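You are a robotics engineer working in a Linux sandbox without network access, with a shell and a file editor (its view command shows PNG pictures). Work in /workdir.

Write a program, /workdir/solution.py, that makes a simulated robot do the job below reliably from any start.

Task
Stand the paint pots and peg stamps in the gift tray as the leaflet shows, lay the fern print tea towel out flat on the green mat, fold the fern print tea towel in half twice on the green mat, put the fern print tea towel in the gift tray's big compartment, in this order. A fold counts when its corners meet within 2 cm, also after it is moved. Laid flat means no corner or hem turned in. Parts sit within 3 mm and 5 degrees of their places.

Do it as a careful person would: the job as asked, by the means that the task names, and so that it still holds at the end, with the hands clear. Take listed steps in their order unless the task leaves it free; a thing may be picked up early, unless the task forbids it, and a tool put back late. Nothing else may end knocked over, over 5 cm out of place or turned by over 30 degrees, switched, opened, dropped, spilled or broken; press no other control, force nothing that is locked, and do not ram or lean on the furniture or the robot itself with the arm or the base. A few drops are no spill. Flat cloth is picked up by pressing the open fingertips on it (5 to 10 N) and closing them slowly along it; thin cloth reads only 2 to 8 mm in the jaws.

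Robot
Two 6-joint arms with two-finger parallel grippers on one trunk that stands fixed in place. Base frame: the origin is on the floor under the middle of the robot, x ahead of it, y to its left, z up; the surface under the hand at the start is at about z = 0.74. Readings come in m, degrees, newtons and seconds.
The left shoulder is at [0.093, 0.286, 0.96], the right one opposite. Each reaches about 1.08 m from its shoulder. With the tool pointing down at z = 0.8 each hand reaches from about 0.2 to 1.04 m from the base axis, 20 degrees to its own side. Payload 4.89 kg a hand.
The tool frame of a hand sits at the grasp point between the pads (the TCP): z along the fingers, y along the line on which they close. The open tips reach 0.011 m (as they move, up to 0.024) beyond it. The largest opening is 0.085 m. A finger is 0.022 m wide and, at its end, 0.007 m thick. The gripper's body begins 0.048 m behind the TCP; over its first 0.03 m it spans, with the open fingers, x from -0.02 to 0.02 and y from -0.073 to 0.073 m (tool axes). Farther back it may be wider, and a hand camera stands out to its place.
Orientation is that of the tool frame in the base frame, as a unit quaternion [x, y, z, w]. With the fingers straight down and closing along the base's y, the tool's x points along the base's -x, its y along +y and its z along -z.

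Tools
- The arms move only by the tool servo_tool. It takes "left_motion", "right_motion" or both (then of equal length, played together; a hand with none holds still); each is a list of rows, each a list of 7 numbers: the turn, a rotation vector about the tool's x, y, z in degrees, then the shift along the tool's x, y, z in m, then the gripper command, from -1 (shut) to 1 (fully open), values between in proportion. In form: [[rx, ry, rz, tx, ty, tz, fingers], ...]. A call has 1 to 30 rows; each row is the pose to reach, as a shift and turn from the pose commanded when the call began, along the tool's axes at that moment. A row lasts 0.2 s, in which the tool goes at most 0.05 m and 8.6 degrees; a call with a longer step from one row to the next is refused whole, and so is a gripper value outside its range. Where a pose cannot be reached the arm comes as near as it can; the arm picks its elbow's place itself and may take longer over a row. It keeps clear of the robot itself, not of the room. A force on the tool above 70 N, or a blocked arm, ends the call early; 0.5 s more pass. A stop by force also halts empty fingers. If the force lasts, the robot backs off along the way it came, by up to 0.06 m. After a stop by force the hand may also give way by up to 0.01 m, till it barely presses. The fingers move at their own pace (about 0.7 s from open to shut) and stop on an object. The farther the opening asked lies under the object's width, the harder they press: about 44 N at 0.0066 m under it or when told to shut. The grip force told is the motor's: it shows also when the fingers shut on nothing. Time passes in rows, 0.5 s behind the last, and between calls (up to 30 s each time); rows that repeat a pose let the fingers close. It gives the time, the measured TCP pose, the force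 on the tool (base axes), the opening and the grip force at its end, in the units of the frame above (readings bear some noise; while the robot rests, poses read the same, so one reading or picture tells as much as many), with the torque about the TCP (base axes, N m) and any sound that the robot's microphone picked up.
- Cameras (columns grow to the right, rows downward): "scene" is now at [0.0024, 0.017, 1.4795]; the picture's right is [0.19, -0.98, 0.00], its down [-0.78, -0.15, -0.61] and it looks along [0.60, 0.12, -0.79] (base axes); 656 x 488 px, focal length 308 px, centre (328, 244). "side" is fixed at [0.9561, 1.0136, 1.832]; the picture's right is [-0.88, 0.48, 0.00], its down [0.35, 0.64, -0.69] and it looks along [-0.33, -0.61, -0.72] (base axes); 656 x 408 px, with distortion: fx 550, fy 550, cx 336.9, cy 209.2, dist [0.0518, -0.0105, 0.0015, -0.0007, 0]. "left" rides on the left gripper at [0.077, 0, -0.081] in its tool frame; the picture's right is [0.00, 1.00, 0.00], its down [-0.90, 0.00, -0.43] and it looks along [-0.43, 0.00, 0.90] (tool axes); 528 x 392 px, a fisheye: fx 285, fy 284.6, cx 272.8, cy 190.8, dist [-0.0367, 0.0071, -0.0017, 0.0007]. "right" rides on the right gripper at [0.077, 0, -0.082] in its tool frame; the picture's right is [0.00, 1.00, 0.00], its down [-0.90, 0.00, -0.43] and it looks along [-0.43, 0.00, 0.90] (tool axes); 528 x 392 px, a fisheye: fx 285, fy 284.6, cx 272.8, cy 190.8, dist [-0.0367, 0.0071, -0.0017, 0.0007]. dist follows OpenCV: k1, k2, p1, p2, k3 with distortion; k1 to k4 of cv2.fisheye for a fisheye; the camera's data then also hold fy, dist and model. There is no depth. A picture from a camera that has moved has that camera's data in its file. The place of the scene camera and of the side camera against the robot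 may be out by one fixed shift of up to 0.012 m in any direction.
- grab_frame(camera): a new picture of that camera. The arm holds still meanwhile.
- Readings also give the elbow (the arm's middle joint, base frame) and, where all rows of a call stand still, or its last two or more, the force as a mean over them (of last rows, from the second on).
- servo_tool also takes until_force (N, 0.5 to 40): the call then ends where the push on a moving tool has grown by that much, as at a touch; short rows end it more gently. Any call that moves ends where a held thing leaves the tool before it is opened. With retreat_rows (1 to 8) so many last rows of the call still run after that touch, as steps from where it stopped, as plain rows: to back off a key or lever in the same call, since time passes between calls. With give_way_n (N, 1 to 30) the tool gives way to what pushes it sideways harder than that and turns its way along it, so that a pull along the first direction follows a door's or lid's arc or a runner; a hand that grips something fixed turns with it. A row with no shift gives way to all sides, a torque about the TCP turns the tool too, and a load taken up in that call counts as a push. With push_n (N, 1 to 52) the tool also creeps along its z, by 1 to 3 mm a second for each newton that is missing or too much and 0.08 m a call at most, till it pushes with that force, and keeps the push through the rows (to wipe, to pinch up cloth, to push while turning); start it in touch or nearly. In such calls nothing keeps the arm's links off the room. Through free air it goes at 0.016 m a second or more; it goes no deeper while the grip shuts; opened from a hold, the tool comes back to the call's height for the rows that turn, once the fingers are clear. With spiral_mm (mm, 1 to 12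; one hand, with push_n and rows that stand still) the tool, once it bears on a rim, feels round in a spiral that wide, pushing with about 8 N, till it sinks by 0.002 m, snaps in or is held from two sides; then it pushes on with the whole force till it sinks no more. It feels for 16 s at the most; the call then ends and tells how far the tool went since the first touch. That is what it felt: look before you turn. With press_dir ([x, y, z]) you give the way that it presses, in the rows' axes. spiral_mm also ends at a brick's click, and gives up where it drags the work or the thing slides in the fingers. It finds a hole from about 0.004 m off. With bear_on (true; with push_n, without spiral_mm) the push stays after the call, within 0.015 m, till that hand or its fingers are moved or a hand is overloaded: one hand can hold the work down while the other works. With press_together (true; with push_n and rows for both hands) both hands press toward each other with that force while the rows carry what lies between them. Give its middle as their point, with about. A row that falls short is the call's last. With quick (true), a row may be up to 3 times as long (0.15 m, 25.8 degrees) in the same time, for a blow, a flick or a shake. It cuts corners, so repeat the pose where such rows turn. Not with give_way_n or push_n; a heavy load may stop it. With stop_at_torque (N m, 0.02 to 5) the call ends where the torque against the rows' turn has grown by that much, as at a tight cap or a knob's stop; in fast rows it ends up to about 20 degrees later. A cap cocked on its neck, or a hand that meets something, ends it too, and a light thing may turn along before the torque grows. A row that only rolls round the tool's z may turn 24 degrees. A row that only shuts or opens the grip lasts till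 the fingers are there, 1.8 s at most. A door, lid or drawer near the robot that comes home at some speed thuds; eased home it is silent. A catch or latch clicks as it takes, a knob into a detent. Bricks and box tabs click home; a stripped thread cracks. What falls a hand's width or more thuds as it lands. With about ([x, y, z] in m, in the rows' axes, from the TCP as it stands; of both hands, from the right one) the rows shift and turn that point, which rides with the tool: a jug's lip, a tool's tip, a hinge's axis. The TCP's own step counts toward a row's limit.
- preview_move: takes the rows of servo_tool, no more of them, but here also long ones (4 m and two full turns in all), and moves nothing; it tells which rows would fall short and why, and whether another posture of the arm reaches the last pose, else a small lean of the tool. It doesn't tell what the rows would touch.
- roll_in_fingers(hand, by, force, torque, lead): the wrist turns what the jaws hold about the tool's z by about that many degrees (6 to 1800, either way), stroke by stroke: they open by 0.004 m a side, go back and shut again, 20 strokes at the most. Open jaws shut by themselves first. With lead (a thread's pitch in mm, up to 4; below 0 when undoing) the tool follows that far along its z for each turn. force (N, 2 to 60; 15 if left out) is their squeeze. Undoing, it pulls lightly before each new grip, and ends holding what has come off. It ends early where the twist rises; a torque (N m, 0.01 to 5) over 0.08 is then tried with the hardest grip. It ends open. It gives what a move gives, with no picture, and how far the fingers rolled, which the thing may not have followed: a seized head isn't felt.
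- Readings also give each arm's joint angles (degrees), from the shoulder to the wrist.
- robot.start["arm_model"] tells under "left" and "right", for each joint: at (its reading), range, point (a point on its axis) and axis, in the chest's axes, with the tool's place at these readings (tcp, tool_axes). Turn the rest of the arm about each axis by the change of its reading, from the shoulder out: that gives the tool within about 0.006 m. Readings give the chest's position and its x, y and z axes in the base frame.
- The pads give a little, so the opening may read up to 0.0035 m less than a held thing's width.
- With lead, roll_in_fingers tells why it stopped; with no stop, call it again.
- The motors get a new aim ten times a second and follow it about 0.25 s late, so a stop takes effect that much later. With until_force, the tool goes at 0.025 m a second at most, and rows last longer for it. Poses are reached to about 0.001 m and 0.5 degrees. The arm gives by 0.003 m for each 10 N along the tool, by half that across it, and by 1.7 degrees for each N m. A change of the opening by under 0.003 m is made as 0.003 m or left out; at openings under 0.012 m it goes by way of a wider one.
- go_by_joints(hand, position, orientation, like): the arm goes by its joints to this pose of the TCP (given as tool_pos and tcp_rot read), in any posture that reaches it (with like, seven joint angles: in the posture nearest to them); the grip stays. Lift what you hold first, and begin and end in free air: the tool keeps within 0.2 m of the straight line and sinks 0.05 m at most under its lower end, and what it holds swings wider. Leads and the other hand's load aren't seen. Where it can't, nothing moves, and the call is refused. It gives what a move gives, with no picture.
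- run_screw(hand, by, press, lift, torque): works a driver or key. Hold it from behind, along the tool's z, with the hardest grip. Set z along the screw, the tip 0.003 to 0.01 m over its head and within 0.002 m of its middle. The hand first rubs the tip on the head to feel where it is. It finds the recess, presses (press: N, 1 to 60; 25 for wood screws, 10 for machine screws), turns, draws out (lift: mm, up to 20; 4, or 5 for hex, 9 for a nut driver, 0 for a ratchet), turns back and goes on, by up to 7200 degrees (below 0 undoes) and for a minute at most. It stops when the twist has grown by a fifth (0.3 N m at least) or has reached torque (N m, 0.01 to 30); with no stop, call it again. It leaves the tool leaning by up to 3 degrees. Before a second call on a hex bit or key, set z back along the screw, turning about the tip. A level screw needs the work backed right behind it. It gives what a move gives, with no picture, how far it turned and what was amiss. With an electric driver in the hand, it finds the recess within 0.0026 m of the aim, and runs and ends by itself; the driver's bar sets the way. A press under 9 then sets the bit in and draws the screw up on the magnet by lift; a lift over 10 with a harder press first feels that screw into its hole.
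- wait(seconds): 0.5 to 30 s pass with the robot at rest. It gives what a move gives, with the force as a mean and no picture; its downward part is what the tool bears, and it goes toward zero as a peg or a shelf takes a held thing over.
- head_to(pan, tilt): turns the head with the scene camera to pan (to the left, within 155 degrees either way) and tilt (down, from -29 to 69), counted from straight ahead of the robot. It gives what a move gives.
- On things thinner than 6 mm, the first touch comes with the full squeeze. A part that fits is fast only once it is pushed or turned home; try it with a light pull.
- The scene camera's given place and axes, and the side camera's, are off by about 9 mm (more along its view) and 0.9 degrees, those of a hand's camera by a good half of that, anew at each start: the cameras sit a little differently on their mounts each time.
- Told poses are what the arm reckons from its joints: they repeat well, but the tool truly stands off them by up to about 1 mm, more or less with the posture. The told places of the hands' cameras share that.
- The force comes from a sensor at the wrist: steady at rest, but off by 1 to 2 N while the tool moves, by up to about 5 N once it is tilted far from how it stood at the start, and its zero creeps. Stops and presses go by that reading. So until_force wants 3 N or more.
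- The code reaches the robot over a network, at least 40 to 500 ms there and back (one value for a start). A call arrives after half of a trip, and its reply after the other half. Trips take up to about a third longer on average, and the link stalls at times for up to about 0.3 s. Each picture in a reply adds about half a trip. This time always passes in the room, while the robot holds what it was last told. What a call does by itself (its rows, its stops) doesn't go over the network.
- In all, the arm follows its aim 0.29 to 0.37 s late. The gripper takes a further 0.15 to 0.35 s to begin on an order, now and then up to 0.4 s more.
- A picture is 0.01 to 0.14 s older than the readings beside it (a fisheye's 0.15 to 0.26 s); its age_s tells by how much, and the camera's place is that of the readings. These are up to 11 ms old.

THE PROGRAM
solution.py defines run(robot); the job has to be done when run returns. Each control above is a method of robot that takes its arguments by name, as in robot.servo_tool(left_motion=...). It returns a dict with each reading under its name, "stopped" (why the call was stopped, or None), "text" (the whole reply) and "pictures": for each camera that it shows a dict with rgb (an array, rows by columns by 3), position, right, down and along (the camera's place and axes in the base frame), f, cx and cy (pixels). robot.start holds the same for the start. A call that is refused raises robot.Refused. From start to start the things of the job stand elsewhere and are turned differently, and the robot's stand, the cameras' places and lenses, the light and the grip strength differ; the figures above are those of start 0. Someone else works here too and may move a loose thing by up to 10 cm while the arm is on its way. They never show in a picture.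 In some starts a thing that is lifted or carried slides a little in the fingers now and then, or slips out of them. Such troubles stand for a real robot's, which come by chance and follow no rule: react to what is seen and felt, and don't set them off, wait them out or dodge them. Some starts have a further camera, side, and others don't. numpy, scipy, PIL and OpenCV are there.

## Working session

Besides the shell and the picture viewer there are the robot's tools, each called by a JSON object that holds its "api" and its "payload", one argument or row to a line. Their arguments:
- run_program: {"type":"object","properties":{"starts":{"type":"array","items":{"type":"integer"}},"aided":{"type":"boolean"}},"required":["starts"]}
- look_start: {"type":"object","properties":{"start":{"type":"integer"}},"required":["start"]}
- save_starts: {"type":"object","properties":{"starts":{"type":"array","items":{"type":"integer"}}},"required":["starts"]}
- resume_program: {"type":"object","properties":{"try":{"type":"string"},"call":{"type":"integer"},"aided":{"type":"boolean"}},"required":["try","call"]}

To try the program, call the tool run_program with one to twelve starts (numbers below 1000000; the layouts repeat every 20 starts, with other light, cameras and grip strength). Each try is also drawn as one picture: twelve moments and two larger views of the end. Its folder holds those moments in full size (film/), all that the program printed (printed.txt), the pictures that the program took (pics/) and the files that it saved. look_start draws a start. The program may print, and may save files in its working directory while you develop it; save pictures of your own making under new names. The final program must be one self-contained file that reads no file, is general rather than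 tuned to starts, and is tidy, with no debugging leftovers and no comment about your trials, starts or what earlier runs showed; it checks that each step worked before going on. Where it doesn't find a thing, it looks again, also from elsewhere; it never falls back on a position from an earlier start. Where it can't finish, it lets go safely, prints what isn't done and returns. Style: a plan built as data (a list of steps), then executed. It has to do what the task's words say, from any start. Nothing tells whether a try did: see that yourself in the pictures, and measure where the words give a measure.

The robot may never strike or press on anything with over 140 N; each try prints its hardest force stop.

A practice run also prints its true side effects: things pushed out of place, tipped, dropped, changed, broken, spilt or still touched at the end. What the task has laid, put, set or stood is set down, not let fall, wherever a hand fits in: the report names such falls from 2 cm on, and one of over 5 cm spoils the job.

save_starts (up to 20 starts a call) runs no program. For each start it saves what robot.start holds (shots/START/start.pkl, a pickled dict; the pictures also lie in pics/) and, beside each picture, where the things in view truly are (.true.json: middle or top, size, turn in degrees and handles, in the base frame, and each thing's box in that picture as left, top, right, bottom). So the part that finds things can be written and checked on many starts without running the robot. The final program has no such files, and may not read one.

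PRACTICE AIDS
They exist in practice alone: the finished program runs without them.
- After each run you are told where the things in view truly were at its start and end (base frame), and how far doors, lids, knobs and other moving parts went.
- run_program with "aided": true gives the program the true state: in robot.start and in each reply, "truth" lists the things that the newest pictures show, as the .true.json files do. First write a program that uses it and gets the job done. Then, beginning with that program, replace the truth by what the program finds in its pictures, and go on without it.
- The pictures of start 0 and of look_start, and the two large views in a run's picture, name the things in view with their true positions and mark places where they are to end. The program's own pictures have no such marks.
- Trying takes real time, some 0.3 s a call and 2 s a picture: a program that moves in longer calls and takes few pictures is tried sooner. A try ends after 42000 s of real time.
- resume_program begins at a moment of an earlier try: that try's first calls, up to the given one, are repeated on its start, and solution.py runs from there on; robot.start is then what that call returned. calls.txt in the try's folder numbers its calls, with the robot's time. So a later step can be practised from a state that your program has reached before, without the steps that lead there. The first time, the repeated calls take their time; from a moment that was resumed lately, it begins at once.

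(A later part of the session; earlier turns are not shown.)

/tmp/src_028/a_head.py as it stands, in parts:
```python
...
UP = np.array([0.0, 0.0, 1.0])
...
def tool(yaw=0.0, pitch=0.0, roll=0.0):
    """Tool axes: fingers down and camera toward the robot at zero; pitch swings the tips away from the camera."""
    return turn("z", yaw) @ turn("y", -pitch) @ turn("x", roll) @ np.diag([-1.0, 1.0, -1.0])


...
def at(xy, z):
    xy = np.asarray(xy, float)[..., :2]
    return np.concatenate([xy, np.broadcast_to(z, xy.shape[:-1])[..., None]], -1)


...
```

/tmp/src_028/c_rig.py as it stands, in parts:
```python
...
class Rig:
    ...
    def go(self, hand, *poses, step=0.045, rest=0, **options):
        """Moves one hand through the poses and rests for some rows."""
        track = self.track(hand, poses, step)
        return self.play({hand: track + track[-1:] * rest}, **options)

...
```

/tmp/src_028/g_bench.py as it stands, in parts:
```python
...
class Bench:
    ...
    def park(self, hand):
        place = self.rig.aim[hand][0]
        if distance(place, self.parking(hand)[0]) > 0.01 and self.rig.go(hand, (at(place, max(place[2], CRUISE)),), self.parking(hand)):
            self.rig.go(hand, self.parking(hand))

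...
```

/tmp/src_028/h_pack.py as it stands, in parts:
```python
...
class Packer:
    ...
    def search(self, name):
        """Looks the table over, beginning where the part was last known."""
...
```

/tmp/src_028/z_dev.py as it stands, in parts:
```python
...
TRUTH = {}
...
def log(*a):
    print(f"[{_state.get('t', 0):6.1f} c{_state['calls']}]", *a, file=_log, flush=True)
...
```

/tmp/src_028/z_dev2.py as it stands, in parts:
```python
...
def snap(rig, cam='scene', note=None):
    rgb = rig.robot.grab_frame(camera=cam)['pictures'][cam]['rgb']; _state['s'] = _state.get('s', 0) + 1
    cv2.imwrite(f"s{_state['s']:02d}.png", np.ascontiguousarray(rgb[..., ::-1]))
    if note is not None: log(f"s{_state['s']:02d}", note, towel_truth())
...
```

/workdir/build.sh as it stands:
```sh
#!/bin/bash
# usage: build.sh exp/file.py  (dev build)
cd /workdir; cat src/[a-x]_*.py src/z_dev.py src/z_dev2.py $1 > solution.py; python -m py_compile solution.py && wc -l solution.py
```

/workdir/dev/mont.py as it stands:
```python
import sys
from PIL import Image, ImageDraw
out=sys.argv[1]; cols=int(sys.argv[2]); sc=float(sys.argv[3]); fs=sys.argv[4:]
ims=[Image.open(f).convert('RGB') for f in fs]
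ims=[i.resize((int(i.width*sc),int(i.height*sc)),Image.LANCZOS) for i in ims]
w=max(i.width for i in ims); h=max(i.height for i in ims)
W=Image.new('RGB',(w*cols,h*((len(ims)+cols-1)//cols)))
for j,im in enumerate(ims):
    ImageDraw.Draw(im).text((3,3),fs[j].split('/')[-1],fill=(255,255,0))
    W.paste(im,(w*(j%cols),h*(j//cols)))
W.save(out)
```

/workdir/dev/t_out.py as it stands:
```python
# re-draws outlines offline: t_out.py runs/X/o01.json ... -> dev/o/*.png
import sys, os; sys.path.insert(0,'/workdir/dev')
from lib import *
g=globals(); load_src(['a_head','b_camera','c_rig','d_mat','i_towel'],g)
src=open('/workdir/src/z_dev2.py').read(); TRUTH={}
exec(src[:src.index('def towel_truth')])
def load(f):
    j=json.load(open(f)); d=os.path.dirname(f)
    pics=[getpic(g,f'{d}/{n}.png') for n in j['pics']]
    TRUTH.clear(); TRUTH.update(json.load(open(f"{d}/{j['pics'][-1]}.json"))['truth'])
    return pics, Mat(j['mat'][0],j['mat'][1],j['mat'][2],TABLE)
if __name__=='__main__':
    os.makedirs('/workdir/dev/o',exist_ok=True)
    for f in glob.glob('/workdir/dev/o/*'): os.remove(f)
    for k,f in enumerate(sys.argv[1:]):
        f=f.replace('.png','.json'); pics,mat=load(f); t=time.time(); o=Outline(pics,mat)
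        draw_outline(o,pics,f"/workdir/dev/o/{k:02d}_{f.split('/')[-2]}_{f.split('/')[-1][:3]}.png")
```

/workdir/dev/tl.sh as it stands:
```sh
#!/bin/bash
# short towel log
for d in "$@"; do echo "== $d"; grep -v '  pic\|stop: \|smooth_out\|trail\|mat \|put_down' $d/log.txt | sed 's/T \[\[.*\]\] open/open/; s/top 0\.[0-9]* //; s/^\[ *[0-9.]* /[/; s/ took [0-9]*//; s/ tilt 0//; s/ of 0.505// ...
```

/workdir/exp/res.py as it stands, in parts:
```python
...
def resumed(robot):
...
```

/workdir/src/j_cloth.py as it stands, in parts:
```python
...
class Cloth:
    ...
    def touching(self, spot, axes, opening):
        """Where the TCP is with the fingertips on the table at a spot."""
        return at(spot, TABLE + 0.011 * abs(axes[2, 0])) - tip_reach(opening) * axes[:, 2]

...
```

```bash
cd /workdir; grep -v 'pic\|shift' runs/030_start7/log.txt | sed 's/ open.*top/ top/; s/sides.*//' | cut -c1-210; cd runs/030_start7; python ../../dev/mont.py ../../dev/m.png 4 0.8 s01.png s02.png s03.png s04.png s05.png s06.png s07.png s10.png s12.png s14.png o02.png
```

```text
[ 552.4 c0] resumed 029_start7:293 552.4 set()
[ 559.8 c6] o01 area 0.27 [0.7, 1.3, 3.1, 5.3] [160. 222.] T [[701, 33, 741], [675, 25, 741], [696, 25, 742], [697, 29, 743]] top 0.769 
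[ 565.9 c8]    stop: stopped in row 6 (left hand): touch  ([0.622, 0.2112, 0.7592], [0.0, -0.6, 1.7], 0.0651)
[ 567.2 c10] s01 pressed z 2.4 T [[701, 33, 741], [675, 25, 741], [696, 25, 742], [697, 29, 743]] top 0.77 
[ 570.2 c12] s02 closing w 0.0332 T [[702, 38, 741], [675, 29, 741], [697, 30, 742], [697, 33, 743]] top 0.777 
[ 574.2 c14] s03 closing w 0.0053 T [[702, 32, 741], [676, 24, 741], [698, 25, 743], [698, 28, 743]] top 0.787 
[ 576.6 c16] s04 w 0.0047 ab 28 cd 3 bc 22 da 7 ac 9 bd 22 T [[704, 31, 741], [678, 21, 741], [701, 23, 743], [701, 26, 743]] top 0.876 
[ 580.2 c19] s06 w 0.0047 ab 37 cd 12 bc 42 da 8 ac 19 bd 34 T [[707, 77, 813], [677, 87, 795], [703, 61, 812], [703, 74, 810]] top 1.004 
[ 583.4 c22] s08 w 0.0047 ab 37 cd 14 bc 41 da 5 ac 17 bd 33 T [[729, -67, 783], [699, -57, 765], [726, -84, 782], [725, -74, 780]] top 0.973 
[ 585.8 c25] s10 w 0.0047 ab 35 cd 7 bc 31 da 11 ac 15 bd 27 T [[728, -11, 749], [696, -21, 741], [727, -35, 747], [724, -25, 744]] top 0.939 
[ 588.4 c28] s12 w 0.0047 ab 42 cd 11 bc 37 da 20 ac 29 bd 31 T [[731, -2, 741], [696, -26, 741], [732, -31, 746], [727, -22, 741]] top 0.894 
[ 591.8 c31] s14 w 0.0047 ab 34 cd 3 bc 27 da 6 ac 9 bd 29 T [[736, 34, 741], [704, 22, 741], [731, 26, 742], [732, 29, 742]] top 0.812 
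[ 591.8 c32] smooth_out ({'left': array([0., 1.])}, 0.06, 0.745)
[ 608.9 c42] o02 area 0.25 [0.5, 1.2, 3.1, 3.3] [165. 217.] T [[728, 37, 741], [696, 26, 741], [721, 29, 744], [724, 31, 744]] top 0.778 
[ 608.9 c42] ab 34 cd 4 bc 25 da 8 ac 11 bd 29
```

View /workdir/dev/m.png

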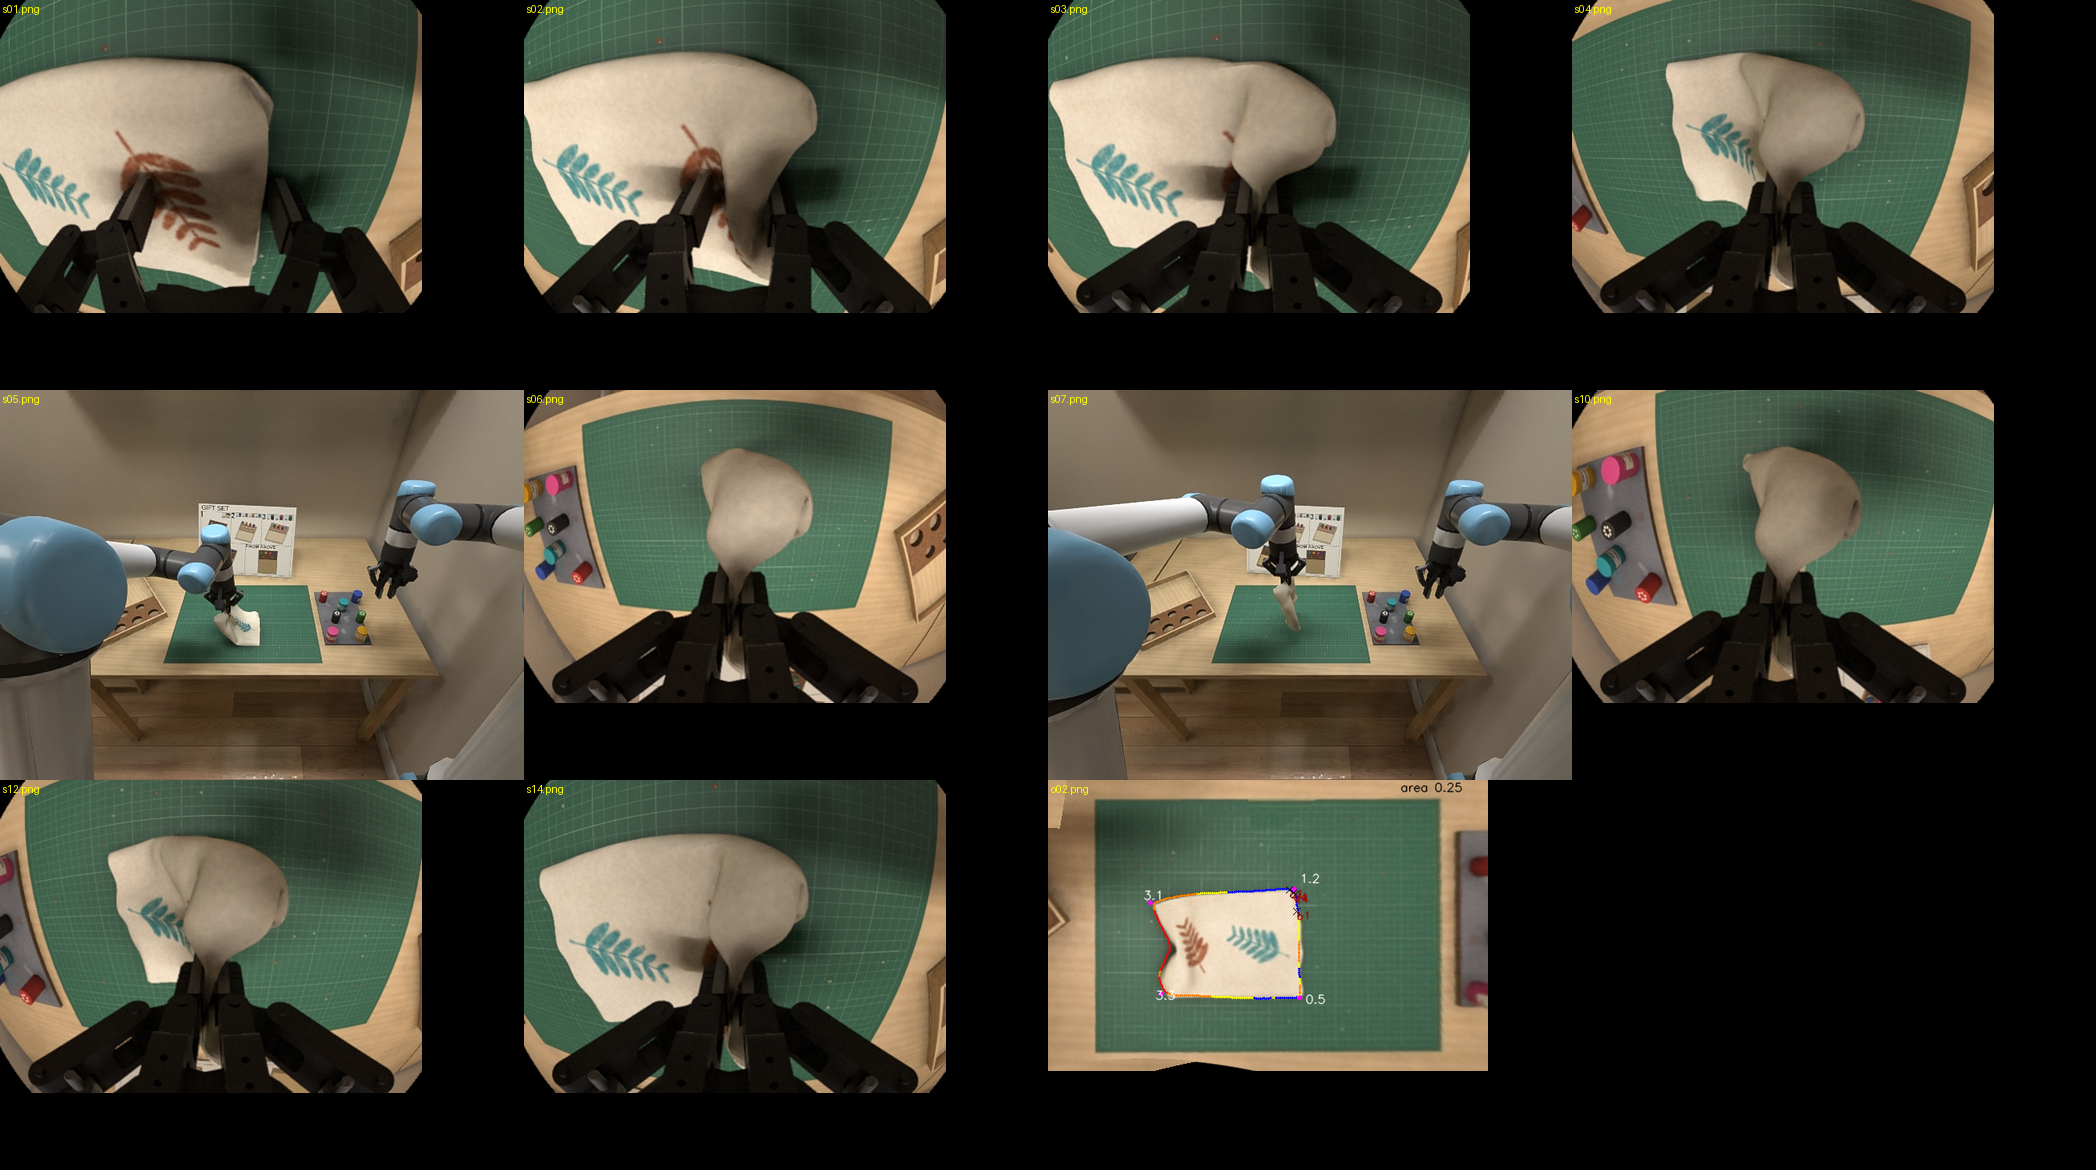

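```bash
cd /workdir && for d in runs/01[7-9]_* runs/02[0-6]_*; do grep -h '\] o[0-9][0-9] area \(0.9[3-9]\|1\.\)' $d/log.txt 2>/dev/null | python -c "
import sys,re,ast
for l in sys.stdin:
    m=re.search(r'(o\d\d).*T (\[\[.*\]\]) open ([\d.]+) top ([\d.]+) sides (\[.*\])',l)
    if m: print('$d'[5:],m[1],'z',[c[2]-740 for c in ast.literal_eval(m[2])],m[3],m[4],m[5])
"; done; dev/tl.sh runs/021_start0 runs/021_start7 | cut -c1-120
```

```text
019_start8 o06 z [1, 1, 4, 7] 0.72 0.76 [221, 279, 235, 293]
021_start0 o05 z [2, 1, 1, 5] 0.97 0.75 [419, 281, 427, 287]
021_start0 o06 z [3, 1, 1, 1] 0.97 0.75 [424, 281, 431, 291]
021_start0 o07 z [3, 1, 1, 1] 0.97 0.754 [426, 282, 403, 287]
021_start18 o04 z [1, 1, 1, 12] 0.93 0.754 [419, 236, 413, 281]
021_start18 o07 z [4, 1, 1, 18] 0.94 0.758 [420, 249, 417, 268]
021_start4 o04 z [1, 1, 1, 2] 0.99 0.749 [416, 271, 432, 288]
021_start4 o05 z [1, 1, 2, 2] 0.99 0.749 [418, 275, 433, 288]
021_start4 o06 z [1, 1, 1, 2] 0.98 0.748 [418, 277, 424, 291]
021_start4 o07 z [1, 1, 1, 1] 1.0 0.748 [419, 277, 429, 292]
021_start8 o04 z [1, 1, 1, 1] 0.92 0.756 [417, 224, 433, 255]
023_start4 o01 z [1, 1, 1, 2] 0.98 0.749 [419, 276, 430, 287]
024_start4 o01 z [1, 1, 1, 2] 0.99 0.749 [416, 271, 432, 288]
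025_start0 o02 z [2, 1, 1, 5] 0.98 0.75 [420, 279, 427, 287]
026_start18 o04 z [2, 1, 1, 6] 0.94 0.763 [396, 243, 436, 294]
026_start18 o05 z [1, 1, 1, 1] 0.99 0.756 [427, 284, 400, 290]
026_start18 o06 z [1, 1, 1, 4] 0.99 0.753 [413, 281, 428, 292]
026_start18 o07 z [1, 1, 3, 1] 0.98 0.756 [429, 282, 395, 285]
026_start18 o08 z [2, 1, 1, 5] 0.97 0.754 [411, 283, 425, 292]
026_start18 o09 z [1, 1, 2, 2] 0.98 0.754 [428, 283, 417, 282]
026_start7 o05 z [3, 1, 7, 5] 0.94 0.755 [394, 199, 435, 290]
026_start7 o06 z [4, 1, 7, 5] 0.95 0.757 [391, 207, 432, 288]
026_start7 o07 z [1, 1, 6, 5] 0.94 0.758 [405, 203, 434, 290]
026_start7 o09 z [2, 8, 1, 7] 0.99 0.751 [427, 283, 428, 293]
== runs/021_start0
[c19] o01 0.23 [3.7, 4.5, 5.4, 5] [205. 222.] open 0.24 sides [118, 134, 164, 213]
[c23] pinch left [510.9 85] yaw 67 w 0.0025
[c31] o02 0.35 [0.7, 1.2, 2.7, 2] [378. 179.] open 0.33 sides [68, 101, 348, 269]
[c35] pinch right [634.9 98] yaw -10 w 0.0025
[c39] stretch 0.263 -> 0.308 of 0.500 {'left': (0.0021, -1.9), 'right': (0.0025, 1.3)}
[c39] lay (1, 0.282, -0.012)
[c52] o03 0.68 [0.3, 0.9, 2.2, 4] [361. 286.] open 0.67 sides [358, 206, 350, 270]
[c56] pinch left [634.7 187] yaw -7 w 0.0025
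[c60] stretch 0.330 -> 0.474 of 0.500 {'left': (0.0025, -2.4), 'right': (0.0025, 2.6)}
[c60] lay (1, 0.282, -0.012)
[c73] o04 0.46 [1.0, 1.5, 1.9, 2] [495. 202.] open 0.45 sides [375, 221, 335, 184]
[c77] pinch right [549.5 22] yaw 27 w 0.0025
[c81] stretch 0.298 -> 0.346 of 0.500 {'left': (0.0025, -0.8), 'right': (0.0025, 0.6)}
[c81] lay (-1, 0.282, -0.012)
[c96] o05 0.99 [0.2, 0.4, 0.5, 2] [440. 297.] open 0.97 sides [419, 281, 427, 287]
[c100] pinch right [ 436.2 -105] yaw -0 w 0.0025
[c104] pinch left [439.4 225] yaw 2 w 0.0025
[c108] stretch 0.317 -> 0.345 of 0.500 {'left': (0.0025, -0.7), 'right': (0.0021, 0.5)}
[c108] lay (1, 0.282, -0.012)
[c123] o06 0.99 [0.3, 0.4, 0.5, 2] [440. 297.] open 0.97 sides [424, 281, 431, 291]
[c127] pinch right [419.1 -97] yaw -2 w 0.0025
[c131] pinch left [420.4 237] yaw 2 w 0.0025
[c135] stretch 0.319 -> 0.362 of 0.500 {'left': (0.0025, -0.7), 'right': (0.0021, 0.5)}
[c135] lay (1, 0.282, -0.012)
[c150] o07 0.99 [0.4, 0.4, 1.4, 2] [296. 439.] open 0.97 sides [426, 282, 403, 287]
[c154] pinch left [417.8 212] yaw 1 w 0.0025
[c158] pinch right [ 420.2 -105] yaw -2 w 0.0025
[c162] stretch 0.304 -> 0.330 of 0.500 {'left': (0.0025, -1.3), 'right': (0.0025, 1.0)}
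[c162] lay (1, 0.282, -0.012)
== runs/021_start7
[c19] o01 0.26 [3.5, 3.8, 4.0, 5] [220. 202.] open 0.26 sides [118, 101, 220, 122]
[c23] pinch left [640.5 79] yaw -4 w 0.0031
[c31] o02 0.41 [2.7, 2.8, 3.5, 4] [481. 179.] open 0.39 sides [384, 189, 277, 113]
[c35] pinch right [558.4 -5] yaw 12 w 0.0037
[c39] stretch 0.378 -> 0.464 of 0.500 {'left': (0.0031, -1.1), 'right': (0.0037, 1.9)}
[c39] lay (1, 0.282, -0.012)
[c52] o03 0.54 [0.1, 0.2, 3.1, 5] [230. 454.] open 0.54 sides [378, 191, 421, 256]
[c56] pinch left [667.4 146] yaw -19 w 0.0025
[c60] stretch 0.326 -> 0.363 of 0.500 {'left': (0.0025, -1.2), 'right': (0.0031, 1.3)}
[c60] lay (-1, 0.282, -0.012)
[c75] o04 0.49 [0.5, 1.7, 4.8, 5] [271. 428.] open 0.48 sides [406, 204, 269, 258]
[c79] pinch left [811.4 237. ] yaw 3 w 0.0028
[c87] o05 0.42 [0.2, 2.9, 3.0, 3] [479. 182.] open 0.39 sides [275, 186, 302, 157]
[c91] pinch right [603. -3] yaw 4 w 0.0028
[c95] stretch 0.366 -> 0.485 of 0.500 {'left': (0.0028, -2.3), 'right': (0.0028, 2.6)}
[c95] lay (1, 0.282, -0.012)
[c108] o06 0.54 [1.1, 2.5, 3.0, 3] [235. 484.] open 0.53 sides [378, 284, 369, 243]
[c112] pinch left [522.5 243] yaw 36 w 0.0028
[c116] stretch 0.402 -> 0.469 of 0.500 {'left': (0.0019, -2.4), 'right': (0.0028, 2.7)}
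[c116] lay (1, 0.282, -0.012)
[c129] o07 0.56 [0.9, 1.0, 2.6, 3] [492. 237.] open 0.56 sides [380, 286, 368, 241]
[c133] pinch right [685.6 42] yaw 50 w 0.0028
[c137] stretch 0.295 -> 0.332 of 0.500 {'left': (0.0019, -1.6), 'right': (0.0025, 1.0)}
[c137] lay (-1, 0.282, -0.012)
```

```bash
cd /workdir && cat > exp/r8.py <<'EOF'

def corners():
    return np.array(TRUTH['fern print tea towel']['own_corners'])
@guarded
def run(robot):
    name, bench, rig, cloth = resumed(robot)
    bench.park('left'); hand = 'right'; axes = tool(45)
    def press(spot, secs, force, slide=None):
        place = cloth.touching(spot, axes, 0.008)
        rig.go(hand, (place + 0.06 * UP, axes, 0.008), (place + 0.02 * UP,), rest=1)
        rig.go(hand, (place,), step=0.005, until_force=5)
        rig.go(hand, (None,), rest=2, push_n=force, bear_on=True)
        if secs: rig.robot.wait(seconds=secs)
        snap(rig, hand, 'pressed')
        if slide is not None: rig.go(hand, (rig.aim[hand][0] + at(slide, 0.0),), step=0.004, push_n=force)
        rig.go(hand, (place + 0.05 * UP,), rest=5); snap(rig, hand, 'after %s s %s N' % (secs, force))
    snap(rig, hand, 'before')
    b = corners()[1][:2]
    press(b + [0.002, 0.004], 0, 9)
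    press(b + [0.002, 0.004], 30, 9)
    press(b + [0.002, 0.004], 2, 40)
EOF
cat exp/res.py exp/r8.py > exp/_r.py; ./build.sh exp/_r.py
```

```text
1899 solution.py
```

{"api": "resume_program", "payload": {
  "try": "026_start7",
  "call": 253,
  "aided": true
}}

```text
start 7: the program ran to its end; ended at 556 s after 22 calls; force stops 0; side effects: none; picture: runs/031_start7/film.png
truly, at the start (base frame, m): gift tray middle [0.734, 0.566, 0.754], turned 127.0 degrees; teal fabric paint pot middle [0.715, -0.302, 0.771], turned -99.0 degrees; yellow fabric paint pot middle [0.58, -0.334, 0.771], turned -135.0 degrees; pink fabric paint pot middle [0.577, -0.232, 0.771], turned -84.0 degrees; blue fabric paint pot middle [0.761, -0.367, 0.771], turned 17.0 degrees; green peg stamp middle [0.657, -0.354, 0.771], turned -16.0 degrees; red peg stamp middle [0.761, -0.235, 0.771], turned -138.0 degrees; black peg stamp middle [0.656, -0.263, 0.771], turned 1.0 degrees; fern print tea towel middle [0.668, 0.006, 0.758], its own corners [[0.771, 0.07, 0.753], [0.707, -0.028, 0.741], [0.635, -0.099, 0.741], [0.66, 0.118, 0.765]], 26% lying open; green mat top [0.675, 0.07, 0.74], turned -90.0 degrees; gift tray's big compartment top [0.782, 0.601, 0.745], turned 127.0 degrees; small parts board middle [0.685, -0.29, 0.744], turned -90.0 degrees
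truly, at the end (base frame, m): gift tray middle [0.734, 0.566, 0.754], turned 127.0 degrees; teal fabric paint pot middle [0.715, -0.302, 0.771], turned -99.0 degrees; yellow fabric paint pot middle [0.58, -0.334, 0.771], turned -135.0 degrees; pink fabric paint pot middle [0.577, -0.232, 0.771], turned -84.0 degrees; blue fabric paint pot middle [0.761, -0.367, 0.771], turned 17.0 degrees; green peg stamp middle [0.657, -0.354, 0.771], turned -16.0 degrees; red peg stamp middle [0.761, -0.235, 0.771], turned -138.0 degrees; black peg stamp middle [0.656, -0.263, 0.771], turned 1.0 degrees; fern print tea towel middle [0.662, 0.159, 0.742], its own corners [[0.514, 0.057, 0.741], [0.526, 0.053, 0.749], [0.811, 0.056, 0.744], [0.81, 0.059, 0.743]], 51% lying open; green mat top [0.675, 0.07, 0.74], turned -90.0 degrees; gift tray's big compartment top [0.782, 0.601, 0.745], turned 127.0 degrees; small parts board middle [0.685, -0.29, 0.744], turned -90.0 degrees
t 556.0 real 150
```

```bash
cd /workdir; grep -v 'pic\|shift\|stop' runs/031_start7/log.txt | sed 's/ open.*top/ top/' | cut -c1-210; cd runs/031_start7; python - <<'EOF'
from PIL import Image
W=Image.new('RGB',(1800,500))
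for k,f in enumerate(['s03.png','s05.png','s07.png']):
    W.paste(Image.open(f).crop((190,130,370,280)).resize((600,500),Image.LANCZOS),(600*k,0))
W.save('../../dev/m.png')
EOF
```

```text
[ 493.3 c0] resumed 026_start7:253 493.3 set()
[ 496.9 c2] s01 before T [[514, 57, 741], [526, 53, 750], [811, 56, 744], [810, 59, 743]] top 0.754 sides [16, 285, 3, 296]
[ 504.1 c6] s02 pressed T [[514, 57, 740], [524, 51, 741], [811, 56, 744], [810, 59, 743]] top 0.754 sides [12, 287, 3, 296]
[ 506.7 c8] s03 after 0 s 9 N T [[514, 57, 741], [525, 53, 749], [811, 56, 744], [810, 59, 743]] top 0.754 sides [14, 286, 3, 296]
[ 542.6 c13] s04 pressed T [[514, 58, 740], [524, 51, 741], [811, 56, 744], [810, 59, 743]] top 0.754 sides [12, 287, 3, 296]
[ 545.2 c15] s05 after 30 s 9 N T [[514, 57, 741], [526, 53, 749], [811, 56, 744], [810, 59, 743]] top 0.754 sides [15, 285, 3, 296]
[ 553.3 c20] s06 pressed T [[515, 58, 740], [525, 52, 741], [811, 56, 744], [810, 59, 743]] top 0.754 sides [12, 286, 3, 295]
[ 556.0 c22] s07 after 2 s 40 N T [[514, 57, 741], [526, 53, 749], [811, 56, 744], [810, 59, 743]] top 0.754 sides [15, 285, 3, 296]
```

View /workdir/dev/m.png

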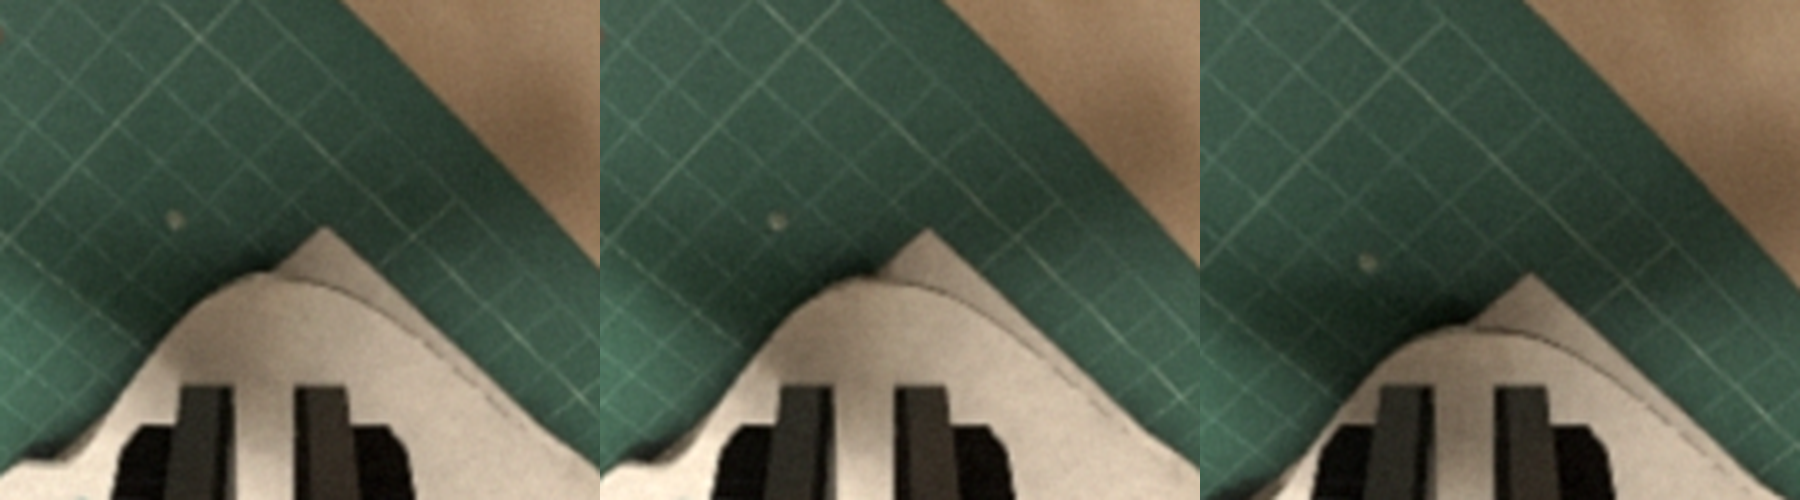

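```bash
cd /workdir; grep -l "left the tool" runs/0{17,18,19,20,21,22,23,24,25,26}_*/log.txt 2>/dev/null; python - <<'EOF'
import glob,re,subprocess
fs=[]
for d in sorted(glob.glob('runs/021_*')+glob.glob('runs/026_*')):
    last=None
    for l in open(d+'/log.txt'):
        m=re.search(r'stretch [\d.]+ -> ([\d.]+)',l)
        if m: last=float(m[1])
        m=re.search(r'\] (o\d\d) area',l)
        if m:
            if last and last>0.44: fs.append(d+'/'+m[1]+'.png')
            last=None
print(len(fs),fs)
subprocess.run(['python','dev/mont.py','dev/m.png','5','0.72']+fs[:20])
EOF
```

```text
runs/025_start0/log.txt
17 ['runs/021_start0/o04.png', 'runs/021_start17/o05.png', 'runs/021_start18/o03.png', 'runs/021_start18/o06.png', 'runs/021_start7/o03.png', 'runs/021_start7/o06.png', 'runs/021_start7/o07.png', 'runs/021_start8/o03.png', 'runs/021_start8/o06.png', 'runs/026_start17/o09.png', 'runs/026_start18/o03.png', 'runs/026_start4/o07.png', 'runs/026_start7/o03.png', 'runs/026_start8/o05.png', 'runs/026_start8/o07.png', 'runs/026_start8/o08.png', 'runs/026_start8/o09.png']
```

View /workdir/dev/m.png

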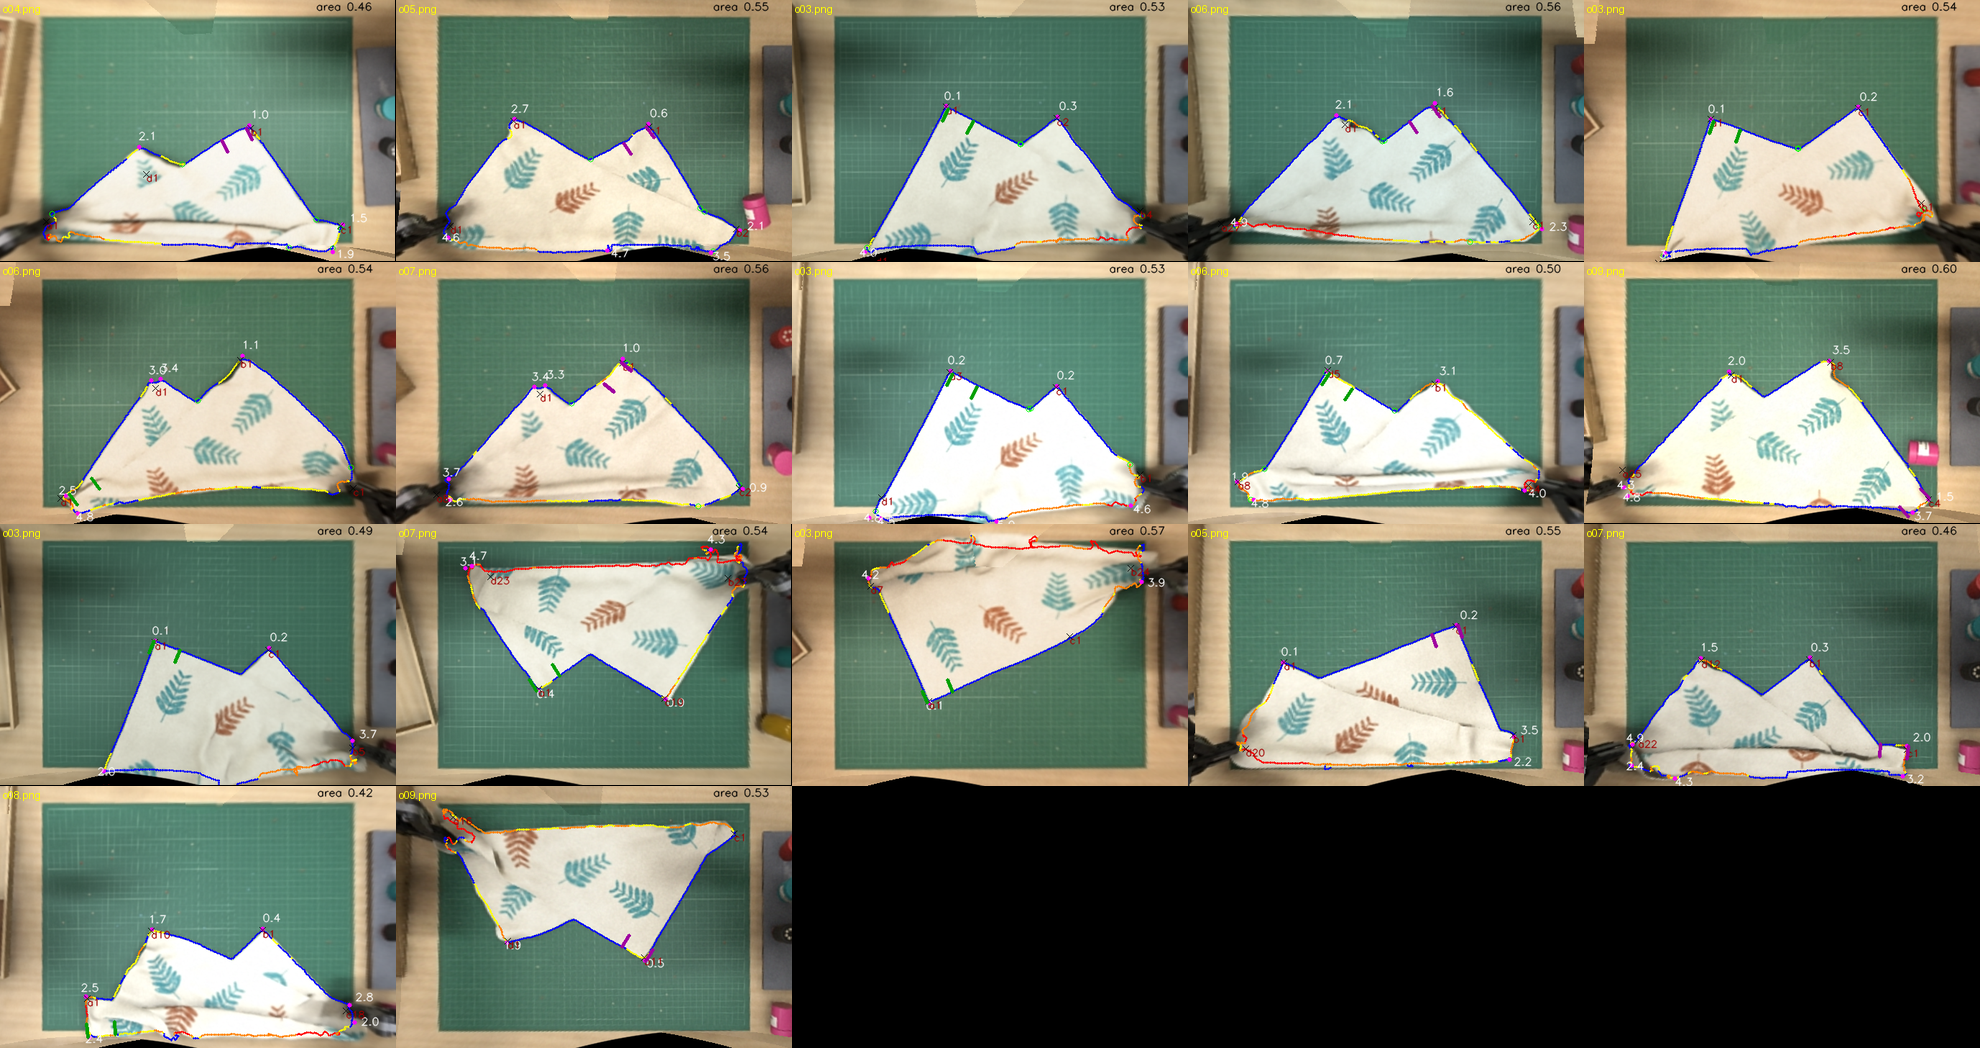

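```bash
cd /workdir && grep -B3 -A2 "left the tool" runs/025_start0/log.txt | cut -c1-260; cat dev/t_frame.py dev/lib.py
```

```text
[ 218.2 c31]       corner b in tool [  3.2 -13.6   1.2] w 0.0308 F [ 0.9  2.1 16.1]
[ 224.6 c33] s09 open T [[709, 291, 741], [703, -139, 740], [425, -152, 741], [428, 275, 745]] open 0.98 top 0.751 sides [430, 278, 427, 281]
[ 224.6 c33]       corner b in tool [  3.3 -16.3  -0.4] w 0.0412 F [ 1.3  2.9 17.4]
[ 227.6 c35]    stop: stopped in row 3 (right hand): the held thing left the tool  ([0.7044, 0.2641, 0.8171], [-0.1, -0.5, -0.3], 0.0401) ([0.7044, -0.1242, 0.8137], [0.5, 0.1, -0.9], 0.0401)
[ 227.6 c36] s10 released T [[715, 283, 742], [703, -137, 741], [424, -152, 741], [428, 275, 745]] open 0.98 top 0.75 sides [420, 279, 427, 287]
[ 227.6 c36]       corner b in tool [  2.  -12.5  49.2] w 0.0401 F [ 0.5  0.1 -0.9]
import sys; sys.path.insert(0,'/workdir/dev')
from t_out import *
np.set_printoptions(precision=1,suppress=True,linewidth=200)
for f in sys.argv[1:]:
    pics,mat=load(f); o=Outline(pics,mat); fr=o.frame(); t=time.time(); sh=o.shift(pics[0],o.corners[0].tip,mat)
    print(f[5:], 'sides',np.linalg.norm(fr-np.roll(fr,1,0),axis=1)*1000,'gaps',np.array([np.linalg.norm(o.points-c,axis=1).min() for c in fr])*1000,'area %.3f'%(o.area/LONG/SHORT), sh if sh is None else sh*1000, '%.2f'%(time.time()-t))
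import sys, json, glob, pickle, time
sys.path.insert(0,'/workdir/dev')
from PIL import Image
def load_src(names, g):
    for n in names: exec(compile(open(f'/workdir/src/{n}.py').read(), n, 'exec'), g)
import numpy as np
def raw(f):
    c=json.load(open(f.replace('.png','.json'))); c['rgb']=np.array(Image.open(f).convert('RGB')); return c
def getpic(g,f,mount=None,bal=None):
    d=raw(f); p=g['Picture'](d,mount if mount is not None else (np.array(d['mount']) if 'mount' in d else None),bal if bal is not None else (np.array(d['balance']) if 'balance' in d else None))
    if 'tcp' in d: p.hide_gripper(np.array(d['tcp']),np.array(d['tcp_axes']),d['width'])
    return p
```

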